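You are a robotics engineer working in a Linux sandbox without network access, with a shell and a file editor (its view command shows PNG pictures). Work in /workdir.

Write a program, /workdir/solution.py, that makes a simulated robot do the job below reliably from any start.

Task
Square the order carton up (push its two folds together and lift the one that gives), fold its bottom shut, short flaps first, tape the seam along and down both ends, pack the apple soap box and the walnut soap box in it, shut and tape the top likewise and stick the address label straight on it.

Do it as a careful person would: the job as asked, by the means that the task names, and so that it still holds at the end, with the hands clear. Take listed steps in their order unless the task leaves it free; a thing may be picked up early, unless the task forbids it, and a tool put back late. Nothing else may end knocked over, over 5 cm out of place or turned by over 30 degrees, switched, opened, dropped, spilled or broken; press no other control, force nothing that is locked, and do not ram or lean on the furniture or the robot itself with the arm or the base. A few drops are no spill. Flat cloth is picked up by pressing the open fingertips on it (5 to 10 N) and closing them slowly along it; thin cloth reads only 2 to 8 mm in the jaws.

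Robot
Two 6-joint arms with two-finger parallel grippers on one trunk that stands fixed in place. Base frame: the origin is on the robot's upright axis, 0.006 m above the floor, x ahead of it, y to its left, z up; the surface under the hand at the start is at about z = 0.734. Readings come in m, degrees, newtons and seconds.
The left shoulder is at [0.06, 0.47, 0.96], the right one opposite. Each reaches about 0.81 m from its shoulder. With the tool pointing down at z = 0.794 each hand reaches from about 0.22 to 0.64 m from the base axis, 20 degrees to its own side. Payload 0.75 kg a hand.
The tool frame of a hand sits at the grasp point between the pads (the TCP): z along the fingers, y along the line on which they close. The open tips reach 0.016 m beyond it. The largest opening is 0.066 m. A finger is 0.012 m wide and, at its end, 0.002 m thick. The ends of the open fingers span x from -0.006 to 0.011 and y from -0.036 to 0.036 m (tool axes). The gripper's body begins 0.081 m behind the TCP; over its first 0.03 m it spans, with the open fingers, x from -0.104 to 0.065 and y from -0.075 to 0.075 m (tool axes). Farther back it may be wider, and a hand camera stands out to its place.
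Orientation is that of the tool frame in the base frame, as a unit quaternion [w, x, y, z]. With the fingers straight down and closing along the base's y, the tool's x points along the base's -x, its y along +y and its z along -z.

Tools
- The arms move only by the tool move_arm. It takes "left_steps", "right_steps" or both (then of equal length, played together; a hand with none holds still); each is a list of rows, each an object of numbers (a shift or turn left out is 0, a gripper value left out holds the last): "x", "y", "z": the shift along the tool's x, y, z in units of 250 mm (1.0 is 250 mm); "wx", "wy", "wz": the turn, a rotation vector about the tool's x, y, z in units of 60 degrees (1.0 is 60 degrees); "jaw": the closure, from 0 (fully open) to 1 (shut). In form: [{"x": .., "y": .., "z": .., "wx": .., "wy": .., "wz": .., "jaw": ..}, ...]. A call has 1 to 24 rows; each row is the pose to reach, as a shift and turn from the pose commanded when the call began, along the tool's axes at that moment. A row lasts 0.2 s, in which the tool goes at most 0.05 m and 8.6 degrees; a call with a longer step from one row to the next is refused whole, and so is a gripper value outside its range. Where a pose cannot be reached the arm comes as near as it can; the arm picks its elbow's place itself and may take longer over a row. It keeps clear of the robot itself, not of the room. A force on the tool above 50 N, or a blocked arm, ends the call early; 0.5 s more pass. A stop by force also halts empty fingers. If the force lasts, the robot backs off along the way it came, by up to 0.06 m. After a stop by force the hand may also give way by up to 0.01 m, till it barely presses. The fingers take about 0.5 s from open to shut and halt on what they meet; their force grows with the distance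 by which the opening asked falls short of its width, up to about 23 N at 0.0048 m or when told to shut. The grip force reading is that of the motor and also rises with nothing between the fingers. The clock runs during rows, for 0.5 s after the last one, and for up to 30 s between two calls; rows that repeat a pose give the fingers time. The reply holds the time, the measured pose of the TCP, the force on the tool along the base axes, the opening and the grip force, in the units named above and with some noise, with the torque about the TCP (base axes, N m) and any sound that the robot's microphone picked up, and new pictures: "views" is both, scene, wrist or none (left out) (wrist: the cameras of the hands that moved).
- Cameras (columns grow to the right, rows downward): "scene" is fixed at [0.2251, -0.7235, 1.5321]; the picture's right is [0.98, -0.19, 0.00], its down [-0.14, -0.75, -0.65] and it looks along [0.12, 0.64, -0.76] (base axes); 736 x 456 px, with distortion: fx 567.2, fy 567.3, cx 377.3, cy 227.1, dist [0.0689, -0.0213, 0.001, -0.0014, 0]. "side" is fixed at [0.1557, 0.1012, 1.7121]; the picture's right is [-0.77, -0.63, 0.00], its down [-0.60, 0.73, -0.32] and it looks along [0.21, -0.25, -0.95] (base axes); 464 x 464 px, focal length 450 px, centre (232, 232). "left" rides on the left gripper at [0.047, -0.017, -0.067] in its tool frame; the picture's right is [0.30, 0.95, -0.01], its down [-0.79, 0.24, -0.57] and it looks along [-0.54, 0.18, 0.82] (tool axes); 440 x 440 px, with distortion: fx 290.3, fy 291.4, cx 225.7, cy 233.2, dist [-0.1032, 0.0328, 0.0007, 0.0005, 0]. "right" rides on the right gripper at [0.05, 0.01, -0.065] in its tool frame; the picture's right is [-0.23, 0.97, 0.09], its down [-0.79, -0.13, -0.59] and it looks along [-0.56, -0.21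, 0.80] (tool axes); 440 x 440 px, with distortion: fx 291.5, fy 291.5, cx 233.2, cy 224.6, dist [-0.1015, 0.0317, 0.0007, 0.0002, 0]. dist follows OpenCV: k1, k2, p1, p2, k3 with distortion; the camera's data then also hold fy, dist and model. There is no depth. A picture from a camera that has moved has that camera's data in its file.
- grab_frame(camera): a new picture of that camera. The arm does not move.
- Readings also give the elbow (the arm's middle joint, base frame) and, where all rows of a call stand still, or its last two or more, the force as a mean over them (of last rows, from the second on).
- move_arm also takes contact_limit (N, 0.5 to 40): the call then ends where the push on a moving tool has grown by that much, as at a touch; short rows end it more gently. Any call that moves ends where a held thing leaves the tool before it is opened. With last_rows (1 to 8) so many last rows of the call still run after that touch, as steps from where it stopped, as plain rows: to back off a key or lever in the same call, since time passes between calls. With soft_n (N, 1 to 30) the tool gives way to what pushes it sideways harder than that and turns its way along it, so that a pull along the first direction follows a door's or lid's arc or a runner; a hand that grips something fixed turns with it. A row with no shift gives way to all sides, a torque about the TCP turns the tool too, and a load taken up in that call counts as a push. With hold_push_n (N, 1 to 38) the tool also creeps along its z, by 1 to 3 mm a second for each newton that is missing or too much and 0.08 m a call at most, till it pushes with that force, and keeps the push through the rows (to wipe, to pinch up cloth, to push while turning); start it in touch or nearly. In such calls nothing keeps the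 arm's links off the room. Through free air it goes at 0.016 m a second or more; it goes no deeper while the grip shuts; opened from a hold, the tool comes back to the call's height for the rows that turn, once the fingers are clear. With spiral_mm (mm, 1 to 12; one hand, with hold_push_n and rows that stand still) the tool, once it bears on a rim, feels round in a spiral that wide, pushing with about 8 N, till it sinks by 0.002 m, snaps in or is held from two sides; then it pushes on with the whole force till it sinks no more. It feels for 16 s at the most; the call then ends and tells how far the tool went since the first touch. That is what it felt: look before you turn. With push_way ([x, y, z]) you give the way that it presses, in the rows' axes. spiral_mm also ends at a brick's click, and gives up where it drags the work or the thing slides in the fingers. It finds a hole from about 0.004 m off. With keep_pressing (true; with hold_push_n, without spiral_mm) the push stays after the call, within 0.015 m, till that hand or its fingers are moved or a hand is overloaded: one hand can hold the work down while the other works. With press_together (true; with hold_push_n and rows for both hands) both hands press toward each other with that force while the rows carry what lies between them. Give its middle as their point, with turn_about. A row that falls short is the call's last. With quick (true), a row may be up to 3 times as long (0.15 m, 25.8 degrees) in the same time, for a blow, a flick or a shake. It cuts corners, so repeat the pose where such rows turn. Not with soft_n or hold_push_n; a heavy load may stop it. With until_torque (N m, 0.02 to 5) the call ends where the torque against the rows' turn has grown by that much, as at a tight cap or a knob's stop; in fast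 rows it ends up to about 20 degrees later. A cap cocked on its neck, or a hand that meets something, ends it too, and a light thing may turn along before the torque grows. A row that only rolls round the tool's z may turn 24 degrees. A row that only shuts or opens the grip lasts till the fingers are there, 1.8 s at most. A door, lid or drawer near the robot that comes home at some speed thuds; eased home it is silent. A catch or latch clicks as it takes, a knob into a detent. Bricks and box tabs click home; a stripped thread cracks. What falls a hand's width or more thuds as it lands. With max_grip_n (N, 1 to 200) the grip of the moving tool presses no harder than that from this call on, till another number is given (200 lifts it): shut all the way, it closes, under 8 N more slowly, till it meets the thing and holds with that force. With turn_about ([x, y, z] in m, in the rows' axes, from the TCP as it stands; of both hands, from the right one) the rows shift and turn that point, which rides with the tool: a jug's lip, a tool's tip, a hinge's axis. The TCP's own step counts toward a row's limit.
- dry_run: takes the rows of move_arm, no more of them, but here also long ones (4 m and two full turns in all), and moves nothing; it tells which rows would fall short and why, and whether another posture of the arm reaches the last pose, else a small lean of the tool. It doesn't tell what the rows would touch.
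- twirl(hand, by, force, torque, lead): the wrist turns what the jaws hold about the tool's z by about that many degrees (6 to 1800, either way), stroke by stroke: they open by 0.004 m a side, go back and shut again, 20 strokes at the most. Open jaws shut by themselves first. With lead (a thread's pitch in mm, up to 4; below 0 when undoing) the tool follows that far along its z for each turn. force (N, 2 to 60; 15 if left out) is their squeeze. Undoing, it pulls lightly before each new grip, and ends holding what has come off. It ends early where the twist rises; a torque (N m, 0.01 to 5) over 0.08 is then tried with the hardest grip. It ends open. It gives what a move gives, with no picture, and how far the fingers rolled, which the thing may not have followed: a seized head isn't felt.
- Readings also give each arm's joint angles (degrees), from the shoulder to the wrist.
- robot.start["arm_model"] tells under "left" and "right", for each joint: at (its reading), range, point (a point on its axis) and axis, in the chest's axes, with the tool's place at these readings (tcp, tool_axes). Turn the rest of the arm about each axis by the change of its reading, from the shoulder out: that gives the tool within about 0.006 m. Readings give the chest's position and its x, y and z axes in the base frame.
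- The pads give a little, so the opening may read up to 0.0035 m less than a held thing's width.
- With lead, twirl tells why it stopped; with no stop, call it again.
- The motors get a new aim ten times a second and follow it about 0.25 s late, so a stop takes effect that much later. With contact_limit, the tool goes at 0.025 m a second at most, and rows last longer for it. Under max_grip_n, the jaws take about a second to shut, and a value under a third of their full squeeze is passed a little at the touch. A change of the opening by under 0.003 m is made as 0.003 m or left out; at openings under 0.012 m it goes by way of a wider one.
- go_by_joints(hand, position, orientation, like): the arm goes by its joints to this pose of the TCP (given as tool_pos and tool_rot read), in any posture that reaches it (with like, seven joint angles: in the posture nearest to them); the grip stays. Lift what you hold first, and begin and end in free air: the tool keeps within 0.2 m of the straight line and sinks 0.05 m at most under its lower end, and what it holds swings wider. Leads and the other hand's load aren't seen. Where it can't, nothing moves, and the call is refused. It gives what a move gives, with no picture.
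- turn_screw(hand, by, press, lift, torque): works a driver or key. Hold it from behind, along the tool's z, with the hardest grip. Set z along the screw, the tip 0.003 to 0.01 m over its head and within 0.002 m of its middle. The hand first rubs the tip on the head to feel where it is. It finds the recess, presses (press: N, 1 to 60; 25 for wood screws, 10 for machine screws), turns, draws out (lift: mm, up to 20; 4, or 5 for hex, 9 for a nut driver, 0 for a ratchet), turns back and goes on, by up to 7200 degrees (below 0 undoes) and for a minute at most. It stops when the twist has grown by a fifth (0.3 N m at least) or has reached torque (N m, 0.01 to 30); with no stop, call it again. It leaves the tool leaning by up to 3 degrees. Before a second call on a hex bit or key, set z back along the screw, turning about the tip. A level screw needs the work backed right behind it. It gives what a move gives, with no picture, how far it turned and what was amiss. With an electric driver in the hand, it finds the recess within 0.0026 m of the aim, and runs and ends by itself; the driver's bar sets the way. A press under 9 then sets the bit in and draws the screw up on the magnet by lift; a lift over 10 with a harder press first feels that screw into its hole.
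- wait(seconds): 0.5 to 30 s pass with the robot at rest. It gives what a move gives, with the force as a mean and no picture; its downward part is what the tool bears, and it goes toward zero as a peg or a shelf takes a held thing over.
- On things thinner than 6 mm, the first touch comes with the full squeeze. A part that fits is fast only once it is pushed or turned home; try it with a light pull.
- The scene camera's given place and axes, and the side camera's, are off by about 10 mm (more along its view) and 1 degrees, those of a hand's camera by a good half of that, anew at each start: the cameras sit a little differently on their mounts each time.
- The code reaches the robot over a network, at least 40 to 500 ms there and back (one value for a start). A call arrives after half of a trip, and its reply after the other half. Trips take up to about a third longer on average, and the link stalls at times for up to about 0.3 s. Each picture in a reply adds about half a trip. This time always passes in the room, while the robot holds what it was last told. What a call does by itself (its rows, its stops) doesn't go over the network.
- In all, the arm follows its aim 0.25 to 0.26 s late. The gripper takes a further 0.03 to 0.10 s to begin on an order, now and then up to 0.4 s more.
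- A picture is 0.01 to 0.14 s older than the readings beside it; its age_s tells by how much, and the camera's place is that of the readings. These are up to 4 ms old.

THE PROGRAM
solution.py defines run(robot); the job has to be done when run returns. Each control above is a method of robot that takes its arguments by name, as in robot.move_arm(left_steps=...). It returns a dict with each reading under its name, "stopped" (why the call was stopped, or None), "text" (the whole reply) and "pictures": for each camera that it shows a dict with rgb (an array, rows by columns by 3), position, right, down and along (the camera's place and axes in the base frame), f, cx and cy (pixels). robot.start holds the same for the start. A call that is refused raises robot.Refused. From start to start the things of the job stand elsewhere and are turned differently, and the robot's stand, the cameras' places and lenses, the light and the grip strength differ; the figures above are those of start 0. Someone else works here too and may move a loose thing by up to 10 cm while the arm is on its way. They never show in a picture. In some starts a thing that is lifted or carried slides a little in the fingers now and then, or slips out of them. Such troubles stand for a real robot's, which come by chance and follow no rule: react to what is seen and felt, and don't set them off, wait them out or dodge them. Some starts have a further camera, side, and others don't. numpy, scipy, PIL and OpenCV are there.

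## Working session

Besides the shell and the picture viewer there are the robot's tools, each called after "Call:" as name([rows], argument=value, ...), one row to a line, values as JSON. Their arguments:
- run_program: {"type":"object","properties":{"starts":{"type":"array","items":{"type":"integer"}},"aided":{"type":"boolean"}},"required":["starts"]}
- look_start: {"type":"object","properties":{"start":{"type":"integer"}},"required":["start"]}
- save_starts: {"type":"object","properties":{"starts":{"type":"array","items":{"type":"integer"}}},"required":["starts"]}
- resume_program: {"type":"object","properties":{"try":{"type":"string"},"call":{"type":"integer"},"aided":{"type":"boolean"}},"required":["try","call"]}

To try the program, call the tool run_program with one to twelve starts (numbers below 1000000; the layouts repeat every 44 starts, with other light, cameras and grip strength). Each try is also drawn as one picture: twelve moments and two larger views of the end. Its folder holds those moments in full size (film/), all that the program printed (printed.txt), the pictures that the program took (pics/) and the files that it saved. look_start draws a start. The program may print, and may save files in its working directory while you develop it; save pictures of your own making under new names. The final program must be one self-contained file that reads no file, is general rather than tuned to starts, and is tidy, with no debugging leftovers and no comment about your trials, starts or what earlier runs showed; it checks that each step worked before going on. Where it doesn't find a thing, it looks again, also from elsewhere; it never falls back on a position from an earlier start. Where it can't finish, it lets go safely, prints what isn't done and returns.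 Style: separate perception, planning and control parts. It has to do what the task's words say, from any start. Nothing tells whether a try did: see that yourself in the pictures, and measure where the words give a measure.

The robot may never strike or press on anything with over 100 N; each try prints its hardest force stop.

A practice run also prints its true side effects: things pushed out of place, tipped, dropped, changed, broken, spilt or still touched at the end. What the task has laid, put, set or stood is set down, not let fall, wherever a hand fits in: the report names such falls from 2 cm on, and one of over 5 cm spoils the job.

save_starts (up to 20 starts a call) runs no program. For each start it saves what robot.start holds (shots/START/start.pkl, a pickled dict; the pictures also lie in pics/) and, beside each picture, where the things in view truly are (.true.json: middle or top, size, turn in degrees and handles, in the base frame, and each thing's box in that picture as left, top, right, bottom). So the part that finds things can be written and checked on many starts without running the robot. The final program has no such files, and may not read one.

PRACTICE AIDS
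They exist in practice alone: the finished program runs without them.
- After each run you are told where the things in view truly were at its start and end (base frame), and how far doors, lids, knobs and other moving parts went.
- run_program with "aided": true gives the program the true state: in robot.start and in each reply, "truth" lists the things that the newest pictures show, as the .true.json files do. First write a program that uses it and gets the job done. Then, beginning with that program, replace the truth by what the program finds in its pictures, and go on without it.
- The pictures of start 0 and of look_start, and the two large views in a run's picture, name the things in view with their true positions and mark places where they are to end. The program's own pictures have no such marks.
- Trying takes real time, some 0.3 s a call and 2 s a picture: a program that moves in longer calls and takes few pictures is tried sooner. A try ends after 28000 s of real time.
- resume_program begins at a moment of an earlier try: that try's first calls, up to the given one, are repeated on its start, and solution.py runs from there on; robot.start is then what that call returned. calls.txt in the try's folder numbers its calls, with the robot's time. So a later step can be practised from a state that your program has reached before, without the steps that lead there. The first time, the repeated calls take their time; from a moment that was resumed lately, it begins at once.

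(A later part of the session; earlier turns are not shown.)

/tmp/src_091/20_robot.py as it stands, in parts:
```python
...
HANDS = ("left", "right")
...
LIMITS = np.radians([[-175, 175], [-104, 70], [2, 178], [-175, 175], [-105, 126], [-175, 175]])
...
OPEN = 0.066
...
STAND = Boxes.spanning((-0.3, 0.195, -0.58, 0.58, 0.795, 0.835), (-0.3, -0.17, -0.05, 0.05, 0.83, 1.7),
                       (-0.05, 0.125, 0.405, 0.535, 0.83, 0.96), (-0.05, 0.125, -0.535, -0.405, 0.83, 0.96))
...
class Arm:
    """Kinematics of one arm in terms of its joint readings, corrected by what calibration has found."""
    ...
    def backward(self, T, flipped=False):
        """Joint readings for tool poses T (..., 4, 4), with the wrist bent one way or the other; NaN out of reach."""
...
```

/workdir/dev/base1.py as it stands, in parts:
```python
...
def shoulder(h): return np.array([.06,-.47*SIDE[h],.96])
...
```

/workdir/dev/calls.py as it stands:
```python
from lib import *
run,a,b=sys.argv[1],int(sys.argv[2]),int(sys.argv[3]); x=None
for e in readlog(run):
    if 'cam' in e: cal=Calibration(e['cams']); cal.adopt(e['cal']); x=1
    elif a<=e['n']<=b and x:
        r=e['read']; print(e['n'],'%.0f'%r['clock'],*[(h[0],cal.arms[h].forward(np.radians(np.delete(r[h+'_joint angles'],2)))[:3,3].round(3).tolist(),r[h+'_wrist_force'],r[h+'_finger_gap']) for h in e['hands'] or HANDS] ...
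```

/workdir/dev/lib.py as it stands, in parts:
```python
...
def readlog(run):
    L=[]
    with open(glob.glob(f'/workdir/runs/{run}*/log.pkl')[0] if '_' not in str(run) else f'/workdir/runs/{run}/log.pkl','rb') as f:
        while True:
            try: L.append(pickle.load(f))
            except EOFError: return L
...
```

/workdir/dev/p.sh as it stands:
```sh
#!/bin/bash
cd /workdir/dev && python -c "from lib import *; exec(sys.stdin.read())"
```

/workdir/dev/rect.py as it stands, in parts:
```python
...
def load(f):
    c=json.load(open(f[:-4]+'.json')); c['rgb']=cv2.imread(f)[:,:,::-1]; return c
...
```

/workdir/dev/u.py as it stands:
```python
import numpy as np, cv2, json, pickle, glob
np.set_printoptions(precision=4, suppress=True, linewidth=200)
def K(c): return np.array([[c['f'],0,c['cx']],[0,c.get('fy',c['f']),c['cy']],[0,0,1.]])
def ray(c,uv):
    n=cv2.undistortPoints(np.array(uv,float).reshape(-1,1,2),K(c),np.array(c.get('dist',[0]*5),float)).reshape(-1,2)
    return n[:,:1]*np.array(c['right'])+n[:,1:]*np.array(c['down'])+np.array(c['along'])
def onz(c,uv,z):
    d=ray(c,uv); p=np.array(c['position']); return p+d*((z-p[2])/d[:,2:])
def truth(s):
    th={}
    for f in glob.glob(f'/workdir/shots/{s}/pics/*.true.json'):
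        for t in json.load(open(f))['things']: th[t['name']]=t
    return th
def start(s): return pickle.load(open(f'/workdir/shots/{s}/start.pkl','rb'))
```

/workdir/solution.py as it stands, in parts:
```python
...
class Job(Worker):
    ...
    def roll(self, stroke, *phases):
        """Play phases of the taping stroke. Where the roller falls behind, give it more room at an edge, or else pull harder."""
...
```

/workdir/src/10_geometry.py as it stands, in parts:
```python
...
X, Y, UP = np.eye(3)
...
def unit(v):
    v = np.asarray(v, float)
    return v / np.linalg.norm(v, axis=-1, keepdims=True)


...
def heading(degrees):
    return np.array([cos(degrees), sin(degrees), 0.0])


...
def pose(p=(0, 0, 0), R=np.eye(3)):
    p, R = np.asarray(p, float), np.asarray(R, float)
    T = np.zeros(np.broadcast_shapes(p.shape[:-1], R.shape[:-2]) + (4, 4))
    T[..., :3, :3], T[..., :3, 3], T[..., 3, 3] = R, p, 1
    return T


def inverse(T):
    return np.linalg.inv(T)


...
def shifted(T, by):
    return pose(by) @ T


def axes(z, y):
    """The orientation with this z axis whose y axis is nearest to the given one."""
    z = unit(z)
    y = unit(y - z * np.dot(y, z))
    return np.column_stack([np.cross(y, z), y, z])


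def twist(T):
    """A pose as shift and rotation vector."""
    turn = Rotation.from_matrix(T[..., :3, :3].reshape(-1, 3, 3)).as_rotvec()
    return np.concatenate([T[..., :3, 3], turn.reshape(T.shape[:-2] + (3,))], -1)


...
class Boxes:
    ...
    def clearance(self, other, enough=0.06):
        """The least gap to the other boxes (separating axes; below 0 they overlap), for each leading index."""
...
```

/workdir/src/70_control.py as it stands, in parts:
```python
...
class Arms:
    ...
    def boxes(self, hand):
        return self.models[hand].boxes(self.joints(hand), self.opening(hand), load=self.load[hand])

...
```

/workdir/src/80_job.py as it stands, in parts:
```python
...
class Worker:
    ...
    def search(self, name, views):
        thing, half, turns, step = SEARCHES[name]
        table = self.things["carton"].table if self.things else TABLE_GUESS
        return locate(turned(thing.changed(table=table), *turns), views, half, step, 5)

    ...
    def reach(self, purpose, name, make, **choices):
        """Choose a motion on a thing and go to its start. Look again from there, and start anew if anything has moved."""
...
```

```bash
cd /workdir/dev && python calls.py 100_start108 111 126 | cut -c1-420; sed -n 120,126p ../runs/100_start108/calls.txt | cut -c1-600; cat lib.py | head -60
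```

```text
111 208 ('l', [0.243, 0.466, 1.003], [3.2, -1.1, 2.1], 0.0657) ('r', [0.227, -0.546, 1.002], [-1.7, 1.1, 1.3], 0.0498) 
112 214 ('l', [0.325, -0.087, 0.868], [-5.1, 11.2, 0.0], 0.0657) 
113 215 ('l', [0.268, -0.116, 0.816], [-4.7, 12.0, 0.2], 0.0657) 
114 220 ('r', [0.362, -0.475, 0.885], [-1.4, 1.2, 0.6], 0.0657) 
115 222 ('r', [0.265, -0.449, 0.819], [-2.0, -0.4, 0.2], 0.0657) 
120 224 ('l', [0.273, -0.117, 0.816], [-4.7, 12.9, 0.2], 0.0657) ('r', [0.271, -0.451, 0.819], [-3.3, 0.2, 0.2], 0.0657) 
121 225 ('r', [0.272, -0.448, 0.819], [-3.3, 0.5, 1.3], 0.0657) 
122 226 ('l', [0.274, -0.116, 0.814], [6.3, -14.2, -3.2], 0.0657) 
123 227 ('l', [0.271, -0.115, 0.815], [5.9, -14.8, -2.2], 0.0657) 
124 228 ('l', [0.271, -0.117, 0.794], [1.3, -2.0, 3.0], 0.0657) ('r', [0.274, -0.447, 0.8], [1.3, -0.8, 2.5], 0.0657) 
120 224.2 s move_arm
121 225.0 s move_arm
122 225.8 s move_arm
123 226.6 s move_arm
124 228.0 s move_arm
125 228.1 s grab_frame
126 228.2 s grab_frame
import os; os.environ["OMP_NUM_THREADS"]=os.environ["OPENBLAS_NUM_THREADS"]="1"
import sys,glob; sys.path.insert(0,'/workdir/dev')
import pickle,json,time
from u import truth,start
for f in sorted(glob.glob('/workdir/src/*.py')): exec(compile(open(f).read(),f,'exec'))
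np.set_printoptions(precision=4, suppress=True, linewidth=220)
def out(n,im): cv2.imwrite('/workdir/pics/'+n+'.png',im[:,:,::-1])
def mkview(cam,pic,rd): return View(cam,pic,{h:np.radians(np.delete(rd[h+'_joint angles'],2)) for h in HANDS},{h:rd[h+'_finger_gap'] for h in HANDS})
def dots(v,*sets,sc=2):
    im=cv2.resize(v.rgb,None,fx=sc,fy=sc,interpolation=cv2.INTER_CUBIC); m=cv2.resize((~v.clear).astype(np.uint8),im.shape[1::-1],interpolation=cv2.INTER_NEAREST)>0; im[m,2]=im[m,2]//2+90
    for P,col in zip(sets,((0,255,0),(0,128,255),(255,255,0))):
        for u in v.project(P):
            if abs(u).max()<3000: cv2.circle(im,tuple((((u+.5)*sc-.5)*8).astype(int)),9,col,-1,cv2.LINE_AA,3)
    return im
def grid(ims,cols,n='m'):
    h=max(i.shape[0] for i in ims); w=max(i.shape[1] for i in ims); W=np.zeros((h*((len(ims)+cols-1)//cols),w*cols,3),np.uint8)
    for k,i in enumerate(ims): W[h*(k//cols):h*(k//cols)+i.shape[0],w*(k%cols):w*(k%cols)+i.shape[1]]=i
    out(n,W)
def readlog(run):
    L=[]
    with open(glob.glob(f'/workdir/runs/{run}*/log.pkl')[0] if '_' not in str(run) else f'/workdir/runs/{run}/log.pkl','rb') as f:
        while True:
            try: L.append(pickle.load(f))
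            except EOFError: return L
def logview(e,x=None):
    cal=Calibration(e['cams']); cal.seats=e.get('seats') or cal.seats; cal.adopt(e['cal'] if x is None else x); v=mkview(e['cam'],dict(e['pic'],rgb=cv2.imdecode(e['pic']['rgb'],1)),e['read']); v.n=e['n']
    v.truth={t['name'].replace('order carton ',''):t for t in e['truth'] or []}; v.cal=cal; v.things={}; v.force=e['force']
    for n,(c,d) in e['things'].items(): t=v.things[n]=object.__new__(globals()[c]); vars(t).update(d)
    return cal.prepare(v)
def logviews(run,a=0,b=9999): return [logview(e) for e in readlog(run) if 'cam' in e and a<=e['n']<=b]
def over(v,*things,size=400,pad=25):
    im=v.rgb.copy(); im[~v.clear,2]=im[~v.clear,2]//2+70; P=np.vstack([t.outline().points[v.sees(t.outline(),t.solids())] for t in things]); u=v.project(P)
    lo,hi=np.clip(u.min(0)-pad,0,v.size-60).astype(int),np.clip(u.max(0)+pad,60,v.size).astype(int); sc=size/(hi-lo).max()
    im=cv2.warpAffine(im,np.array([[sc,0,-sc*lo[0]],[0,sc,-sc*lo[1]]]),(size,size),flags=cv2.INTER_CUBIC)
    for p in (u-lo)*sc:
        if abs(p).max()<3000: cv2.circle(im,tuple((p*8).astype(int)),7,(0,255,0),-1,cv2.LINE_AA,3)
    return im
import types; sys.modules['sol']=sys.modules[__name__]
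exec(open('/workdir/dev/why.py').read())
def D(*a): print(*a)
def loadck(p): return pickle.load(open(glob.glob('/workdir/runs/'+p.replace('/','*/ck_')+'.pkl')[0],'rb'))[2]
def state(s,k=None):
    import mock,__main__; __main__.MJob=mock.MJob
    return pickle.load(open(f'/tmp/mock_{s}_{k}.pkl' if k else f'/tmp/fail_{s}.pkl','rb'))
def truegun(t,guess):
    from scipy.optimize import least_squares
    H=np.array([-.0935,-.0173,0.]); c=np.array(t['centre']); h=np.array(t['handles'][0])
    def res(r):
        R=guess[:3,:3]@Rotation.from_rotvec(r).as_matrix()
        return np.r_[(c+R@H-h)*1e3/.4,(np.degrees(np.arccos(R[2,2]))-t.get('tilt',0))/.3,np.hypot(*R[:2,0])*wrap(azimuth(R[:,0])-t['yaw'])/.3,r]
    R=guess[:3,:3]@Rotation.from_rotvec(least_squares(res,np.zeros(3)).x).as_matrix()
    return pose(c-R@[0,0,.029],R)
```

```bash
cd /workdir && cat src/20_robot.py; dev/p.sh <<'EOF'
L=readlog('100_start108')
for e in L:
    if e.get('n') in (123,124): print({k:(v if k not in('pic','cams','cal','things','truth','seats') else '..') for k,v in e.items()})
EOF
grep -n "arm can\|out of reach" runs/100_start108/printed.txt | head -5 | cut -c1-700; cat dev/harness.py 2>/dev/null | head -80; ls dev
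```

```text
# ======================================================================================
# The robot's model
# ======================================================================================

HANDS = ("left", "right")
OTHER = {"left": "right", "right": "left"}
LIMITS = np.radians([[-175, 175], [-104, 70], [2, 178], [-175, 175], [-105, 126], [-175, 175]])
STIFFNESS = np.array([68.0, 220, 200, 30, 50, 6])  # N m / rad
FLEX = 0.15  # the joints give by so much more than their readings show
UPPER_ARM, FOREARM, HAND_LENGTH = np.array([0.06, 0, 0.3]), 0.3, 0.2
TIP = 0.0145  # how far the fingertips reach beyond the TCP
OPEN = 0.066

LINK_BOXES = (Boxes.spanning((-0.02, 0.02, -0.045, 0.045, 0.08, 0.31), (0, 0.085, -0.055, 0.055, 0.275, 0.325)),
              Boxes.spanning((-0.022, 0.022, -0.05, 0.05, -0.02, 0.07), (-0.022, 0.022, -0.022, 0.022, 0.07, 0.2)),
              Boxes.spanning((-0.038, 0.02, -0.032, 0.032, -0.1, 0.018)),
              Boxes.spanning((-0.038, 0.02, -0.026, 0.026, 0, 0.07)))
HAND_BOXES = Boxes.spanning((-0.037, 0.017, -0.018, 0.018, -0.145, -0.1),  # motor
                            (-0.017, 0.024, -0.075, 0.075, -0.107, -0.081),  # rail
                            (-0.114, -0.062, -0.022, 0.022, -0.145, -0.1),  # block on the back
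                            (-0.07, -0.03, -0.015, 0.015, -0.143, -0.12),  # its bracket
                            (0.024, 0.065, -0.028, 0.028, -0.09, -0.055))  # camera
FINGER_BOXES = Boxes.spanning((-0.03, 0.03, 0.01, 0.036, -0.081, -0.04), (-0.023, 0.023, 0.006, 0.025, -0.04, -0.022),
                              (-0.016, 0.016, 0.003, 0.016, -0.022, -0.004), (-0.009, 0.009, 0, 0.006, -0.004, TIP))
STAND = Boxes.spanning((-0.3, 0.195, -0.58, 0.58, 0.795, 0.835), (-0.3, -0.17, -0.05, 0.05, 0.83, 1.7),
                       (-0.05, 0.125, 0.405, 0.535, 0.83, 0.96), (-0.05, 0.125, -0.535, -0.405, 0.83, 0.96))


def finger_boxes(gap, tips=True):
    finger = FINGER_BOXES[:4 if tips else 2].at(pose(np.multiply.outer(gap, Y / 2)))
    return finger + finger.at(np.diag([-1.0, -1, 1, 1]))


def finger_wedges(gap):
    """The corners of a snug hull round each finger, in the tool's frame."""
    return np.array([[(x * wide + 0.0015, s * (gap / 2 + y), z) for wide, ys, z in
                      ((0.0055, (-0.002, 0.005), TIP + 0.003), (0.036, (0.005, 0.04), -0.055)) for x in (-1, 1) for y in ys]
                     for s in (-1, 1)])


class Arm:
    """Kinematics of one arm in terms of its joint readings, corrected by what calibration has found."""

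    def __init__(self, hand):
        self.hand, self.sign = hand, 1 if hand == "right" else -1
        self.shoulder = np.array([0.06, -0.47 * self.sign, 0.96])
        self.base, self.offsets = pose(self.shoulder), np.zeros(6)

    def links(self, q):
        """Frames of upper arm, forearm, rolled forearm, wrist and tool for joint readings q (..., 6)."""
        q = q + self.offsets
        waist = spin(2, self.sign * q[..., 0])
        upper, fore = waist @ spin(1, q[..., 1]), waist @ spin(1, q[..., 1] + q[..., 2])
        elbow = upper @ UPPER_ARM
        wrist = elbow + FOREARM * fore[..., 2]
        rolled = fore @ spin(2, self.sign * q[..., 3])
        bent = rolled @ spin(1, q[..., 4])
        tool = bent @ spin(2, self.sign * q[..., 5])
        places = np.stack([0 * elbow, elbow, wrist, wrist, wrist + HAND_LENGTH * tool[..., 2]], -2)
        return self.base @ pose(places, np.stack([upper, fore, rolled, bent, tool], -3))

    def forward(self, q):
        return self.links(q)[..., 4, :, :]

    def backward(self, T, flipped=False):
        """Joint readings for tool poses T (..., 4, 4), with the wrist bent one way or the other; NaN out of reach."""
        T = inverse(self.base) @ T
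        s, g, R = self.sign, -1 if flipped else 1, T[..., :3, :3]
        d = T[..., :3, 3] - HAND_LENGTH * R[..., 2]
        waist, out, upper = np.arctan2(d[..., 1], d[..., 0]), np.hypot(d[..., 0], d[..., 1]), np.linalg.norm(UPPER_ARM)
        c = (out ** 2 + d[..., 2] ** 2 - upper ** 2 - FOREARM ** 2) / (2 * upper * FOREARM)
        elbow = np.arccos(np.where(abs(c) <= 1, c, np.nan))
        slope = np.arctan2(out, d[..., 2]) - np.arctan2(FOREARM * np.sin(elbow), upper + FOREARM * c)
        shoulder = slope - np.arctan2(UPPER_ARM[0], UPPER_ARM[2])
        M = np.swapaxes(spin(2, waist) @ spin(1, slope + elbow), -1, -2) @ R
        wrist = (s * np.arctan2(g * M[..., 1, 2], g * M[..., 0, 2]), g * np.arccos(np.clip(M[..., 2, 2], -1, 1)),
                 s * np.arctan2(g * M[..., 2, 1], -g * M[..., 2, 0]))
        return np.stack([s * waist, shoulder, slope + elbow - shoulder, *wrist], -1) - self.offsets

    def give(self, q, force, at=(0, 0, TIP)):
        """How far the soft joints give under a force (base axes) on a point of the tool."""
        F = self.links(q)
        point = F[..., 4, :3, :] @ [*at, 1]
        directions = np.stack([np.broadcast_to(self.sign * UP, point.shape), F[..., 0, :3, 1], F[..., 0, :3, 1],
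                               self.sign * F[..., 1, :3, 2], F[..., 2, :3, 1], self.sign * F[..., 4, :3, 2]], -2)
        levers = point[..., None, :] - F[..., :3, 3][..., [0, 0, 1, 2, 2, 2], :]
        return (np.cross(levers, np.asarray(force, float)[..., None, :]) * directions).sum(-1) / STIFFNESS

    def lag(self, q, sense):
        """How far the joints come to rest from their command, when they last moved in this sense (-1 to 1)."""
        out = (self.links(q)[[1, 2, 4], :3, 3] - self.shoulder) @ heading(self.sign * np.degrees(q[0]))
        shoulder, elbow = out @ [8.4, 9.3, 3.5], out @ [-12.8, 9.3, 3.5]  # moments of the arm's weight
        friction = np.array([0.15, 0.25 + 0.07 * abs(shoulder), 0.2 + 0.08 * abs(elbow), 0.4, 0.3, 0.3])
        return np.radians([0, 0.16 * shoulder, 0.085 * elbow, 0, 0, 0] - sense * friction)

    def boxes(self, q, gap, tips=True, load=Boxes()):
        """The arm as boxes; load is what it carries, in the tool's frame."""
        F = self.links(q)
        boxes = (HAND_BOXES + finger_boxes(gap, tips) + load).at(F[..., 4, :, :])
        for i, link in enumerate(LINK_BOXES):
            boxes = boxes + link.at(F[..., i, :, :])
        return boxes
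{'n': 123, 'call': 'move_arm', 'read': {'stopped': None, 'text': "clock: 226.6\nleft_tool_pos: [0.2697, -0.1152, 0.8183]\nleft_tool_rot: [0.138, 0.99, -0.021, 0.009]\nleft_wrist_force: [5.9, -14.8, -2.2]\nleft_ft_torque: [0.22, 0.02, 0.01]\nleft_finger_gap: 0.0657\nleft_gripper_force: 0.1\nleft_joint angles: [68.7, 54.6, 0.0, 49.8, 5.7, 60.6, -115.9]\nleft_elbow: [0.1612, 0.2101, 1.085]\nright_tool_pos: [0.268, -0.4477, 0.819]\nright_tool_rot: [-0.136, 0.991, 0.015, -0.002]\nright_wrist_force: [-2.8, -0.8, 1.1]\nright_ft_torque: [-0.06, 0.04, 0.05]\nright_finger_gap: 0.0657\nright_gripper_force: 0.1\nright_joint angles: [-8.6, -2.4, 0.0, 149.1, -155.0, -38.8, -30.7]\nright_elbow: [0.1069, -0.4769, 1.2617]\nleft joints allow a turn about the tool's z of: [60.0, -290.0]\nchest position: [0.0001, 0.0, 0.96]\nchest axes: [[1.0, 0.0, 0.0], [0.0, 1.0, 0.0], [0.0, 0.0, 1.0]]", 'clock': 226.6, 'left_tool_pos': [0.2697, -0.1152, 0.8183], 'left_tool_rot': [0.138, 0.99, -0.021, 0.009], 'left_wrist_force': [5.9, -14.8, -2.2], 'left_ft_torque': [0.22, 0.02, 0.01], 'left_finger_gap': 0.0657, 'left_gripper_force': 0.1, 'left_joint angles': [68.7, 54.6, 0.0, 49.8, 5.7, 60.6, -115.9], 'left_elbow': [0.1612, 0.2101, 1.085], 'right_tool_pos': [0.268, -0.4477, 0.819], 'right_tool_rot': [-0.136, 0.991, 0.015, -0.002], 'right_wrist_force': [-2.8, -0.8, 1.1], 'right_ft_torque': [-0.06, 0.04, 0.05], 'right_finger_gap': 0.0657, 'right_gripper_force': 0.1, 'right_joint angles': [-8.6, -2.4, 0.0, 149.1, -155.0, -38.8, -30.7], 'right_elbow': [0.1069, -0.4769, 1.2617], "left joints allow a turn about the tool's z of": [60.0, -290.0], 'chest position': [0.0001, 0.0, 0.96], 'chest axes': [[1.0, 0.0, 0.0], [0.0, 1.0, 0.0], [0.0, 0.0, 1.0]]}, 'hands': ['left']}
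{'n': 124, 'call': 'move_arm', 'read': {'stopped': None, 'text': "clock: 228.0\nleft_tool_pos: [0.2687, -0.1174, 0.7988]\nleft_tool_rot: [0.142, 0.99, -0.023, 0.01]\nleft_wrist_force: [1.3, -2.0, 3.0]\nleft_ft_torque: [0.18, 0.05, -0.03]\nleft_finger_gap: 0.0657\nleft_gripper_force: 0.0\nleft_joint angles: [68.8, 56.3, 0.0, 50.5, 6.0, 57.8, -116.4]\nleft_elbow: [0.162, 0.2069, 1.077]\nright_tool_pos: [0.2695, -0.4466, 0.8004]\nright_tool_rot: [-0.136, 0.991, 0.016, 0.002]\nright_wrist_force: [1.3, -0.8, 2.5]\nright_ft_torque: [0.06, 0.12, 0.03]\nright_finger_gap: 0.0657\nright_gripper_force: 0.1\nright_joint angles: [-8.3, 2.1, 0.0, 149.8, -151.3, -33.7, -35.0]\nright_elbow: [0.13, -0.48, 1.2582]\nright hand out of reach, approached as far as the arm can: row 4 (row 4: the arm would meet the robot's body; short by 0.004 m and 0.0 degrees)\nleft joints allow a turn about the tool's z of: [60.0, -290.0]\nright joints allow a turn about the tool's z of: [210.0, -140.0]\nchest position: [0.0001, 0.0, 0.96]\nchest axes: [[1.0, 0.0, 0.0], [0.0, 1.0, 0.0], [0.0, 0.0, 1.0]]", 'clock': 228.0, 'left_tool_pos': [0.2687, -0.1174, 0.7988], 'left_tool_rot': [0.142, 0.99, -0.023, 0.01], 'left_wrist_force': [1.3, -2.0, 3.0], 'left_ft_torque': [0.18, 0.05, -0.03], 'left_finger_gap': 0.0657, 'left_gripper_force': 0.0, 'left_joint angles': [68.8, 56.3, 0.0, 50.5, 6.0, 57.8, -116.4], 'left_elbow': [0.162, 0.2069, 1.077], 'right_tool_pos': [0.2695, -0.4466, 0.8004], 'right_tool_rot': [-0.136, 0.991, 0.016, 0.002], 'right_wrist_force': [1.3, -0.8, 2.5], 'right_ft_torque': [0.06, 0.12, 0.03], 'right_finger_gap': 0.0657, 'right_gripper_force': 0.1, 'right_joint angles': [-8.3, 2.1, 0.0, 149.8, -151.3, -33.7, -35.0], 'right_elbow': [0.13, -0.48, 1.2582], 'right hand out of reach, approached as far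 as the arm can': "row 4 (row 4: the arm would meet the robot's body; short by 0.004 m and 0.0 degrees)", "left joints allow a turn about the tool's z of": [60.0, -290.0], "right joints allow a turn about the tool's z of": [210.0, -140.0], 'chest position': [0.0001, 0.0, 0.96], 'chest axes': [[1.0, 0.0, 0.0], [0.0, 1.0, 0.0], [0.0, 0.0, 1.0]]}, 'hands': ['left', 'right']}
1:step 1 Trouble('a pose is out of reach')
2:step 1 Trouble('a pose is out of reach')
3:step 1 Trouble('a pose is out of reach')
4:step 1 Trouble('a pose is out of reach')
5:step 1 Trouble('a pose is out of reach')


# ---- dev harness ----
import pickle, sys, types, traceback, time, glob, os
np.set_printoptions(precision=3, suppress=True, linewidth=200)
_m = types.ModuleType('sol'); sys.modules['sol'] = _m
for _k, _v in list(globals().items()):
    if isinstance(_v, type) and _v.__module__ == Worker.__module__ or _k == 'Worker': setattr(_m, _k, _v)
for _v in list(vars(_m).values()):
    if isinstance(_v, type): _v.__module__ = 'sol'
class Proxy:
    def __init__(s, r): s.r = r; s.start = r.start; s.Refused = r.Refused; s.n = 0; s.truth = {}; s.fresh = set(); s.note(r.start); s.job = None; s.log = open('log.pkl', 'wb'); s.nv = 0
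    def note(s, r):
        for t in r.get('truth') or []: n = t['name'].replace('order carton ', ''); s.truth[n] = t; s.fresh.add(n)
    def __getattr__(s, name):
        def call(**k):
            s.n += 1; r = getattr(s.r, name)(**k)
            if name != 'grab_frame': s.fresh = set()
            s.note(r); a = s.job.arms
            if name == 'grab_frame':
                c = k['camera']; pic = dict(r['pictures'][c]); pic['rgb'] = cv2.imencode('.png', pic['rgb'], [cv2.IMWRITE_PNG_COMPRESSION, 1])[1]
                e = dict(n=s.n, cam=c, pic=pic, truth=r.get('truth'), read={k: v for k, v in a.reading.items() if k not in ('pictures', 'text', 'truth')}, force=dict(a.force), things={n: (type(t).__name__, vars(t)) for n, t in s.job.things.items()}, cal=s.job.calibration.x, seats=getattr(s.job.calibration, 'seats', None), cams=s.job.calibration.cameras)
            else:
                e = dict(n=s.n, call=name, read={k: v for k, v in r.items() if k not in ('pictures', 'truth')}, hands=[h for h in HANDS if h + '_steps' in k])
                if r.get('stopped') or r.get('heard'): D('!', r.get('stopped') or '', r.get('heard') or '')
            pickle.dump(e, s.log); s.log.flush()
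            return r
        return call
_dbg = None
def D(*a):
    _dbg.write('%d %.0fs ' % (PX.n, PX.job.arms.reading['clock']) + ' '.join(str(np.round(x, 3) if isinstance(x, float) else x) for x in a) + '\n'); _dbg.flush()
def TR(tag=''):
    T = PX.truth; S = sorted(PX.fresh)
    D('  >>', tag, ' '.join(''.join(w[0] for w in n.replace('back', 'K').split()) + '=%.0f' % T[n]['now'] for n in S if abs(T[n].get('now', 0)) > 2 and n not in ('back wall', 'right wall')), *[(n[:8], T[n]['centre'], T[n].get('yaw'), T[n].get('tilt')) for n in SHOW if n in S])
def ST(*hands):
    a = PX.job.arms
    for h in hands or HANDS: D('  ', h[0], a.pose(h)[:3, 3], 'err', ((a.pose(h) - a.target(h))[:3, 3] * 1e3).round(), '%.0fdeg' % effort(a.pose(h), a.target(h), 9, 1), 'F', a.reading[h + '_wrist_force'], 'gap', a.opening(h))
def DRAW(tag, views, *things):
    ims = []
    for v in views:
        im = v.rgb.copy(); im[~v.clear, 2] = im[~v.clear, 2] // 2 + 70; P = np.vstack([t.outline().points[v.sees(t.outline(), t.solids())] for t in things]); u = v.project(P)
        u = u if len(u) else np.zeros((1, 2)); lo, hi = np.clip(u.min(0) - 25, 0, v.size - 60).astype(int), np.clip(u.max(0) + 25, 60, v.size).astype(int); sc = 500 / (hi - lo).max()
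        im = cv2.warpAffine(im, np.array([[sc, 0, -sc * lo[0]], [0, sc, -sc * lo[1]]]), (500, 500), flags=cv2.INTER_CUBIC)
        for p in (u - lo) * sc:
            if abs(p).max() < 3000: cv2.circle(im, tuple((p * 8).astype(int)), 7, (0, 255, 0), -1, cv2.LINE_AA, 3)
        cv2.putText(im, '%d %s' % (PX.n, tag), (3, 15), 0, .5, (255, 255, 255)); ims.append(im)
    cv2.imwrite('d%03d_%s.jpg' % (PX.n, tag), np.hstack(ims)[:, :, ::-1])
TRUE = {'carton': 'order carton', 'feeder': 'label feeder', 'gun': 'red tape gun', 'apple': 'apple soap box', 'walnut': 'walnut soap box', 'label': 'address label'}
def CMP(name, t, views):
    g = PX.truth.get(TRUE.get(name)); o = ''
    if g and (TRUE[name] in PX.fresh or name == 'feeder'):
        C = t.solids().T[[0, 2], :3, 3] if name == 'carton' else [t.place + UP * g['size'][2] / 2]
        o = ('err', min(((c - g['centre']) * 1e3 for c in C), key=np.linalg.norm).round(), '%.1f' % wrap(t.yaw - g['yaw'], 180))
    D('  see', name, {k: round(float(v), 3 if k in 'xytable' else 1) for k, v in vars(t).items() if np.isscalar(v)}, 'agr', [(round(float(a), 2), int(n)) for a, n in (agreement(t, [v]) for v in views)], 'res %.2f' % resemblance(t, views), *o); DRAW(name, views, t)
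def CK(tag):
    j = PX.job; keep = j.robot; j.robot = j.arms.robot = None; views = vars(j).pop('views', None)
    pickle.dump((PX.n, STEP[0], j), open('ck_%s.pkl' % tag, 'wb')); j.robot = j.arms.robot = keep; D('CK', tag)
    if views is not None: j.views = views
SHOW = ['order carton']; STEP = [0]; TRIES = 6
def run(robot):
    global PX, _dbg
    PX = Proxy(robot); _dbg = open('dbg.txt', 'w'); first = 0; t0 = time.process_time()
    if robot.start['clock'] > 0:
        PX.n, first, job = pickle.load(open(RESUME.replace('@', os.getcwd().split('_start')[-1]), 'rb')); job.robot = job.arms.robot = PX
        assert abs(job.arms.reading['clock'] - robot.start['clock']) < 40, (job.arms.reading['clock'], robot.start['clock'])
        if 'left_tool_pos' in robot.start: job.arms.reading = robot.start
    else: job = Job(PX)
    PX.job = job; STEP[0] = first
    try:
        for k, (words, step) in list(enumerate(job.steps()))[first:LAST]:
            STEP[0] = k; D('=====', k, words)
            for attempt in range(TRIES):
                try:
                    if attempt: job.recover(); CK('%dr%d' % (k, attempt))
                    step(); break
                except (Trouble, robot.Refused) as e:
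                    if attempt == TRIES - 1: raise
                    D('TROUBLE', repr(e), [l.name for l in traceback.extract_tb(e.__traceback__)][1:]); print('step', k, repr(e)[:100]); job.look(); TR()
            STEP[0] = k + 1; CK(str(k + 1))
        if 'experiment' in globals(): experiment(job)
base0.py
base1.py
cal0.py
cal1.py
cal2.py
cal3.pkl
cal3.py
cal4.py
cal5.pkl
cal7.pkl
calls.py
calt.py
col.py
d.sh
e.sh
exp_core.py
find1.py
folds.py
g.sh
harness.py
jumps.py
kfit.py
lag.py
layouts.pkl
layouts.py
lib.py
m.sh
maps.py
mock.py
mock0.py
mock_more.py
mockbot.py
mockck.py
mockmove.py
mont.py
moves.py
p.sh
plan.py
rect.py
s.py
s.sh
sub.py
t.sh
t1.py
t2.py
th0.py
th1.py
top.py
u.py
u.sh
v.py
why.py
```

```bash
cd /workdir && ls runs | sed 's/_start.*//' | sort -u | tail -22 | tr '\n' ' '; df -h /workdir | tail -1; dev/p.sh <<'EOF'
import re
for f in sorted(glob.glob('/workdir/runs/*/log.pkl')):
    r=f.split('/')[-2]
    if r<'080': continue
    try: L=readlog(r)
    except Exception as ex: print(r,'bad'); continue
    for e in L:
        t=e['read'].get('text','')
        m=re.search(r"(\w+) hand out of reach.*",t)
        if m:
            h=m.group(1); q=np.radians(np.delete(e['read'][h+'_joint angles'],2))
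            B=Arm(h).boxes(q,e['read'][h+'_finger_gap'])
            print(r,e['n'],h,m.group(0)[55:150],np.round(e['read'][h+'_tool_pos'],3),np.degrees(q).round(),[round(float(B.clearance(STAND[k:k+1],0.1)),3) for k in (0,2,3)])
EOF
```

```text
078 079 080 081 082 083 084 085 086 087 088 089 090 091 092 093 094 095 096 097 099 100 /dev/vda        252G   19G   63G  23% /
080_start24 21 left n: row 6 (row 6: the arm can't take that pose from this posture; short by 0.006 m and 3.0 degre [ 0.049 -0.132  1.044] [91. 16. 96. 69. -1. 33.] [0.1, 0.071, 0.1]
080_start24 25 left n: row 19 (row 19: joint 4 at its end (1 is at the shoulder); short by 0.02 m and 7.0 degrees) [0.194 0.199 0.891] [ 61.   8. 170. 176.  71. -61.] [-0.005, -0.013, 0.1]
080_start24 26 left n: row 1 (row 1: joint 4 at its end (1 is at the shoulder); short by 0.012 m and 4.0 degrees) [0.187 0.2   0.882] [ 62.   8. 170. 175.  69. -64.] [-0.011, -0.013, 0.1]
082_start7 335 left n: row 9 (row 9: joint 4 at its end (1 is at the shoulder); short by 0.019 m and 3.0 degrees) [0.513 0.026 1.257] [ 45.  15.  72. 143.  -1.  40.] [0.1, 0.072, 0.1]
082_start7 337 left n: row 6 (row 6: the arm is stretched; short by 0.005 m and 2.0 degrees) [ 0.498 -0.124  1.16 ] [43. 60. 16. 85. 42. 82.] [0.1, 0.023, 0.1]
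082_start7 339 left n: row 4 (row 4: the arm is stretched; short by 0.005 m and 1.0 degrees) [ 0.397 -0.121  1.058] [ 45.  63.  17.  73.  73. 112.] [0.1, 0.019, 0.1]
082_start7 349 left n: row 7 (row 7: joint 6 at its end (1 is at the shoulder); short by 0.016 m and 5.0 degrees) [0.51  0.011 1.222] [ 45.  18.  67.  10.  15. 171.] [0.1, 0.07, 0.1]
082_start7 684 left n: row 10 (row 10: the arm can't take that pose from this posture; short by 0.024 m and 3.0 deg [0.531 0.334 1.151] [ 16. -11. 114.  51.   0. -29.] [0.1, 0.075, 0.1]
082_start7 698 left n: row 1 (row 1: the arm would meet the robot's body; short by 0.03 m and 2.0 degrees) [0.17  0.661 0.854] [-20.  -6. 160. -69.  49.   1.] [0.001, 0.014, 0.1]
082_start7 702 left n: row 1 (row 1: the arm would meet the robot's body; short by 0.029 m and 2.0 degrees) [0.162 0.649 0.88 ] [-17. -16. 160. -60.  55. -12.] [0.025, 0.001, 0.1]
082_start7 703 left n: row 2 (row 2: the arm would meet the robot's body; short by 0.019 m and 5.0 degrees) [0.162 0.649 0.88 ] [-17. -16. 160. -59.  55. -12.] [0.025, 0.0, 0.1]
086_start73 27 left n: row 19 (row 19: the arm can't take that pose from this posture; short by 0.043 m and 8.0 deg [0.444 0.442 1.074] [  4. -26. 138.  -0.  -1.  16.] [0.1, 0.063, 0.1]
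090_start44 307 left n: row 19 (row 19: the arm can't take that pose from this posture; short by 0.028 m and 3.0 deg [ 0.262 -0.013  1.108] [ 67.  -2. 110.  48.   0. -30.] [0.1, 0.079, 0.1]
090_start44 329 left n: row 8 (row 8: the arm can't take that pose from this posture; short by 0.006 m and 1.0 degre [ 0.113 -0.159  1.059] [ 85.  20.  89.  74.  -1. -36.] [0.1, 0.068, 0.1]
090_start44 645 left n: row 12 (row 12: the arm can't take that pose from this posture; short by 0.042 m and 7.0 deg [0.432 0.339 1.017] [ 19. -19. 138. -34.  -0.  23.] [0.1, 0.069, 0.1]
090_start62 621 left n: row 13 (row 13: joint 4 at its end (1 is at the shoulder); short by 0.004 m and 3.0 degrees) [0.42  0.078 0.93 ] [ 47.  16. 117. 176.  13.  49.] [0.1, 0.072, 0.1]
090_start74 266 left n: row 7 (row 7: the arm can't take that pose from this posture; short by 0.014 m and 1.0 degre [ 0.311 -0.037  1.069] [ 64.   8. 104.  60.  -1. -35.] [0.1, 0.077, 0.1]
099_start101 717 left n: row 7 (row 7: the arm can't take that pose from this posture; short by 0.005 m and 1.0 degre [0.453 0.131 1.056] [ 41.   1. 114.  76.  -1. -10.] [0.1, 0.08, 0.1]
099_start103 574 left n: row 19 (row 19: the arm can't take that pose from this posture; short by 0.011 m and 2.0 deg [0.513 0.063 1.32 ] [42. 11. 70. 74.  1. -0.] [0.1, 0.075, 0.1]
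099_start105 88 left n: row 4 (row 4: the arm would meet the other arm; short by 0.022 m and 1.0 degrees) [0.425 0.008 0.827] [ 57.  48.  61. -19.  60.  71.] [0.1, 0.038, 0.1]
099_start105 91 left n: row 1 (row 1: the arm would meet the other arm; short by 0.01 m and 1.0 degrees) [0.425 0.007 0.828] [ 57.  48.  61. -19.  60.  71.] [0.1, 0.038, 0.1]
099_start105 94 left n: row 1 (row 1: the arm would meet the other arm; short by 0.01 m and 1.0 degrees) [0.426 0.007 0.829] [ 57.  48.  61. -19.  60.  70.] [0.1, 0.038, 0.1]
099_start105 126 left n: row 1 (row 1: the arm would meet the other arm; short by 0.009 m and 0.0 degrees) [ 0.434 -0.012  0.817] [ 58.  55.  51. -19.  64.  70.] [0.1, 0.03, 0.1]
099_start105 129 left n: row 1 (row 1: the arm would meet the other arm; short by 0.026 m and 2.0 degrees) [ 0.434 -0.012  0.817] [ 58.  55.  51. -19.  64.  70.] [0.1, 0.03, 0.1]
099_start105 132 left n: row 1 (row 1: the arm would meet the other arm; short by 0.026 m and 2.0 degrees) [ 0.434 -0.012  0.817] [ 58.  55.  51. -19.  64.  70.] [0.1, 0.03, 0.1]
099_start99 95 left n: row 4 (row 4: the arm can't take that pose from this posture; short by 0.01 m and 2.0 degree [ 0.16  -0.06   0.937] [ 80.  15. 111.  49.  -1.  77.] [0.064, 0.072, 0.1]
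100_start108 124 right an: row 4 (row 4: the arm would meet the robot's body; short by 0.004 m and 0.0 degrees) [ 0.27  -0.447  0.8  ] [  -8.    2.  150. -151.  -34.  -35.] [0.045, 0.1, 0.03]
100_start108 154 right an: row 4 (row 4: the arm would meet the robot's body; short by 0.008 m and 0.0 degrees) [ 0.267 -0.448  0.804] [  -8.    1.  150. -152.  -35.  -33.] [0.043, 0.1, 0.028]
100_start108 186 right an: row 4 (row 4: the arm would meet the robot's body; short by 0.01 m and 0.0 degrees) [ 0.266 -0.448  0.807] [  -9.    0.  150. -153.  -35.  -33.] [0.042, 0.1, 0.027]
100_start108 218 right an: row 3 (row 3: the arm would meet the robot's body; short by 0.008 m and 0.0 degrees) [ 0.262 -0.446  0.81 ] [  -8.   -1.  151. -154.  -36.  -32.] [0.039, 0.1, 0.024]
100_start108 250 right an: row 3 (row 3: the arm would meet the robot's body; short by 0.004 m and 0.0 degrees) [ 0.265 -0.449  0.809] [  -9.   -1.  150. -153.  -36.  -32.] [0.041, 0.1, 0.026]
100_start108 282 right an: row 3 (row 3: the arm would meet the robot's body; short by 0.004 m and 0.0 degrees) [ 0.265 -0.45   0.809] [  -9.   -1.  150. -153.  -36.  -33.] [0.042, 0.1, 0.026]
100_start109 572 left n: row 17 (row 17: the arm can't take that pose from this posture; short by 0.019 m and 2.0 deg [ 0.473 -0.017  1.122] [50. 18. 84. 53.  0.  6.] [0.1, 0.07, 0.1]
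```

```bash
cd /workdir && cat build.sh && cat src/10_geometry.py src/20_robot.py > solution.py && cat >> solution.py <<'EOF'

def run(robot):
    import pickle
    rng=np.random.default_rng(1); rd=robot.start; out=[]
    for hand in HANDS:
        arm=Arm(hand)
        T0=pose(rd[hand+"_tool_pos"], Rotation.from_quat(np.roll(rd[hand+"_tool_rot"], -1)).as_matrix())
        n=0
        while n<220:
            p=np.array([rng.uniform(.15,.36), arm.shoulder[1]+rng.uniform(-.2,.2) if n%3 else -arm.sign*rng.uniform(0,.4), rng.uniform(.75,.95)])
            T=pose(p,axes(unit(rng.normal(0,.35,3)*[1,1,0]-UP),heading(rng.uniform(0,360))))
            Ts=np.array([shifted(T,(0.12,0,0.1)),T])
            q=arm.backward(Ts)
            room=np.minimum((q-LIMITS[:,0]).min(),(LIMITS[:,1]-q).min())
            if not room>0.1 or abs(q[:,4]).min()<0.3 or abs(q[0]-q[1]).max()>1.2: continue
            c=arm.boxes(q[1],OPEN).clearance(STAND,0.1)
            if not -0.005<c<0.045: continue
            n+=1
            moves=twist(inverse(T0)@Ts)/np.repeat([0.25,np.pi/3],3)
            try: r=robot.dry_run(**{hand+"_steps":[dict(zip(("x","y","z","wx","wy","wz"),m)) for m in moves.tolist()]}); t=r["text"]
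            except robot.Refused as e: t='REF '+str(e)
            out.append((hand,T,q[1],t))
    pickle.dump(out,open('probe.pkl','wb'))
    for o in out[:4]: print(o[3][:300])
EOF
```

```text
#!/bin/bash
# build.sh final | build.sh [LAST step count] [RESUME ck path] [experiment file]
cd /workdir
if [ "$1" = final ]; then cat src/*.py | grep -v '#D$' > solution.py; else
cat src/*.py dev/harness.py dev/why.py > solution.py
echo "LAST = ${1:-99}; RESUME = '/workdir/${2}'" >> solution.py
[ -n "$3" ] && cat "$3" >> solution.py
[ -n "$2" ] && python -c "
import pickle,sys
exec(open('/workdir/solution.py').read())
for f in sorted(glob.glob(RESUME.replace('@','*'))): n,k,j=pickle.load(open(f,'rb')); print(f.split('/')[-2],'resume at call',n,'step',k,'clock',j.arms.reading['clock'])"
fi
python -m py_compile solution.py && wc -l solution.py
```

Call:
run_program(starts=[108], aided=true)

```text
start 108: the program ran to its end; ended at 35 s after 440 calls; force stops 0; side effects: none; picture: runs/101_start108/film.png
truly, at the start (base frame, m): order carton middle [0.266, -0.207, 0.744], turned -90.0 degrees; apple soap box middle [0.339, 0.048, 0.757], turned 92.0 degrees; order carton inside top [0.221, -0.206, 0.821], turned -90.0 degrees; walnut soap box middle [0.264, 0.154, 0.757], turned -78.0 degrees; address label middle [0.526, 0.08, 0.817], turned -111.0 degrees; order carton front top flap middle [0.355, -0.207, 0.744], turned to 0.0 degrees (shut 90.0, open 0.0); order carton back top flap middle [0.354, -0.357, 0.753], turned to 0.0 degrees (shut 90.0, open 0.0); order carton left top flap middle [0.351, -0.172, 0.751], turned to 0.0 degrees (shut 90.0, open 0.0); order carton back wall middle [0.266, -0.356, 0.753], turned to 178.0 degrees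 (shut 90.0, open 0.0); order carton left wall middle [0.266, -0.171, 0.751], turned to 2.0 degrees (shut 90.0, open 0.0); order carton left bottom flap middle [0.181, -0.171, 0.751], turned to 0.0 degrees (shut 90.0, open 0.0); order carton front bottom flap middle [0.177, -0.206, 0.744], turned to 0.0 degrees (shut 90.0, open 0.0); order carton back bottom flap middle [0.177, -0.356, 0.753], turned to 0.0 degrees (shut 90.0, open 0.0); label feeder middle [0.55, 0.07, 0.78], turned -111.0 degrees; carton leaflet middle [0.689, -0.345, 0.875], turned -97.0 degrees; red tape gun middle [0.379, -0.553, 0.771], turned -25.0 degrees
truly, at the end (base frame, m): order carton middle [0.266, -0.207, 0.744], turned -90.0 degrees; apple soap box middle [0.339, 0.048, 0.757], turned 92.0 degrees; order carton inside top [0.221, -0.206, 0.821], turned -90.0 degrees; walnut soap box middle [0.264, 0.154, 0.757], turned -78.0 degrees; address label middle [0.526, 0.08, 0.817], turned -111.0 degrees; order carton front top flap middle [0.355, -0.207, 0.744], turned to 0.0 degrees (shut 90.0, open 0.0); order carton back top flap middle [0.354, -0.357, 0.753], turned to 0.0 degrees (shut 90.0, open 0.0); order carton left top flap middle [0.351, -0.172, 0.751], turned to 0.0 degrees (shut 90.0, open 0.0); order carton back wall middle [0.266, -0.356, 0.753], turned to 178.0 degrees (shut 90.0, open 0.0); order carton left wall middle [0.266, -0.171, 0.751], turned to 2.0 degrees (shut 90.0, open 0.0); order carton left bottom flap middle [0.181, -0.171, 0.751], turned to 0.0 degrees (shut 90.0, open 0.0); order carton front bottom flap middle [0.177, -0.206, 0.744], turned to 0.0 degrees (shut 90.0, open 0.0); order carton back bottom flap middle [0.177, -0.356, 0.753], turned to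 0.0 degrees (shut 90.0, open 0.0); label feeder middle [0.55, 0.07, 0.78], turned -111.0 degrees; carton leaflet middle [0.689, -0.345, 0.875], turned -97.0 degrees; red tape gun middle [0.379, -0.553, 0.771], turned -25.0 degrees
truly, parts that move: order carton front top flap turns from 90 (shut) to 0 (open) degrees: 0 at the start, 0 to 0 on the way, 0 at the end; order carton back top flap turns from 90 (shut) to 0 (open) degrees: 0 at the start, 0 to 0 on the way, 0 at the end; order carton left top flap turns from 90 (shut) to 0 (open) degrees: 0 at the start, 0 to 0 on the way, 0 at the end; order carton back wall turns from 90 (shut) to 0 (open) degrees: 178 at the start, 178 to 178 on the way, 178 at the end; order carton left wall turns from 90 (shut) to 0 (open) degrees: 2 at the start, 2 to 2 on the way, 2 at the end; order carton left bottom flap turns from 90 (shut) to 0 (open) degrees: 0 at the start, 0 to 0 on the way, 0 at the end; order carton front bottom flap turns from 90 (shut) to 0 (open) degrees: 0 at the start, 0 to 0 on the way, 0 at the end; order carton back bottom flap turns from 90 (shut) to 0 (open) degrees: 0 at the start, 0 to 0 on the way, 0 at the end
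every row is in reach
every row is in reach
every row is in reach
every row is in reach
```

```bash
cd /workdir && dev/p.sh <<'EOF'
P=pickle.load(open('/workdir/runs/101_start108/probe.pkl','rb'))
import collections,re
print(collections.Counter(re.sub(r'[\d.]+','#',p[3])[:90] for p in P).most_common(8))
rows=[]
for h,T,q,t in P:
    B=Arm(h).boxes(q,OPEN); bad="robot's body" in t
    if not bad and 'every' not in t: continue
    c=[float(B.clearance(STAND[k:k+1],.1)) for k in (0,2,3)]
    k=int(np.argmin([B[i:i+1].clearance(STAND,.1) for i in range(len(B.half))]))
    rows.append((bad,c[0],min(c[1:]),k))
R=np.array(rows)
for name,sel,col in (('plate',R[:,2]>0.05,1),('base',R[:,1]>0.02,2)):
    print(name)
    for lo in np.arange(-.005,.055,.005):
        m=sel&(R[:,col]>=lo)&(R[:,col]<lo+.005); print('  %.3f n=%d bad=%d'%(lo,m.sum(),R[m,0].sum()), R[m&(R[:,0]>0),3].astype(int), R[m&(R[:,0]==0),3].astype(int) if lo<0.03 and name=='base' else '')
EOF
```

```text
[('every row is in reach', 389), ("right hand would fall short: row # (row #: the arm would meet the robot's body; short by #", 15), ('right hand would fall short: row #, # (row #: joint # at its end (# is at the shoulder); s', 13), ('left hand would fall short: row #, # (row #: joint # at its end (# is at the shoulder); sh', 11), ("left hand would fall short: row # (row #: the arm would meet the robot's body; short by # ", 6), ('right hand would fall short: row #, # (row #: the arm would meet the other arm; short by #', 5), ('right hand would fall short: row # (row #: the arm would meet the other arm; short by # m ', 1)]
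plate
  -0.005 n=11 bad=1 [12] 
  0.000 n=18 bad=0 [] 
  0.005 n=21 bad=2 [10  9] 
  0.010 n=23 bad=2 [12  9] 
  0.015 n=20 bad=0 [] 
  0.020 n=15 bad=0 [] 
  0.025 n=31 bad=0 [] 
  0.030 n=39 bad=0 [] 
  0.035 n=40 bad=0 [] 
  0.040 n=32 bad=0 [] 
  0.045 n=0 bad=0 [] 
  0.050 n=0 bad=0 [] 
base
  -0.005 n=7 bad=0 [] [ 9  9 10  9  9  4  6]
  0.000 n=6 bad=0 [] [5 9 1 7 9 6]
  0.005 n=6 bad=0 [] [ 1  1  5  9 11 10]
  0.010 n=8 bad=0 [] [ 5  1  9  5  5  4 10  1]
  0.015 n=13 bad=1 [5] [5 2 1 9 5 1 2 4 9 2 6 9]
  0.020 n=12 bad=1 [12] [5 9 9 1 9 1 6 9 5 4 9]
  0.025 n=13 bad=0 [] [4 8 8 4 5 4 1 4 2 1 5 9 9]
  0.030 n=9 bad=0 [] 
  0.035 n=13 bad=0 [] 
  0.040 n=18 bad=0 [] 
  0.045 n=5 bad=0 [] 
  0.050 n=12 bad=0 [] 
```

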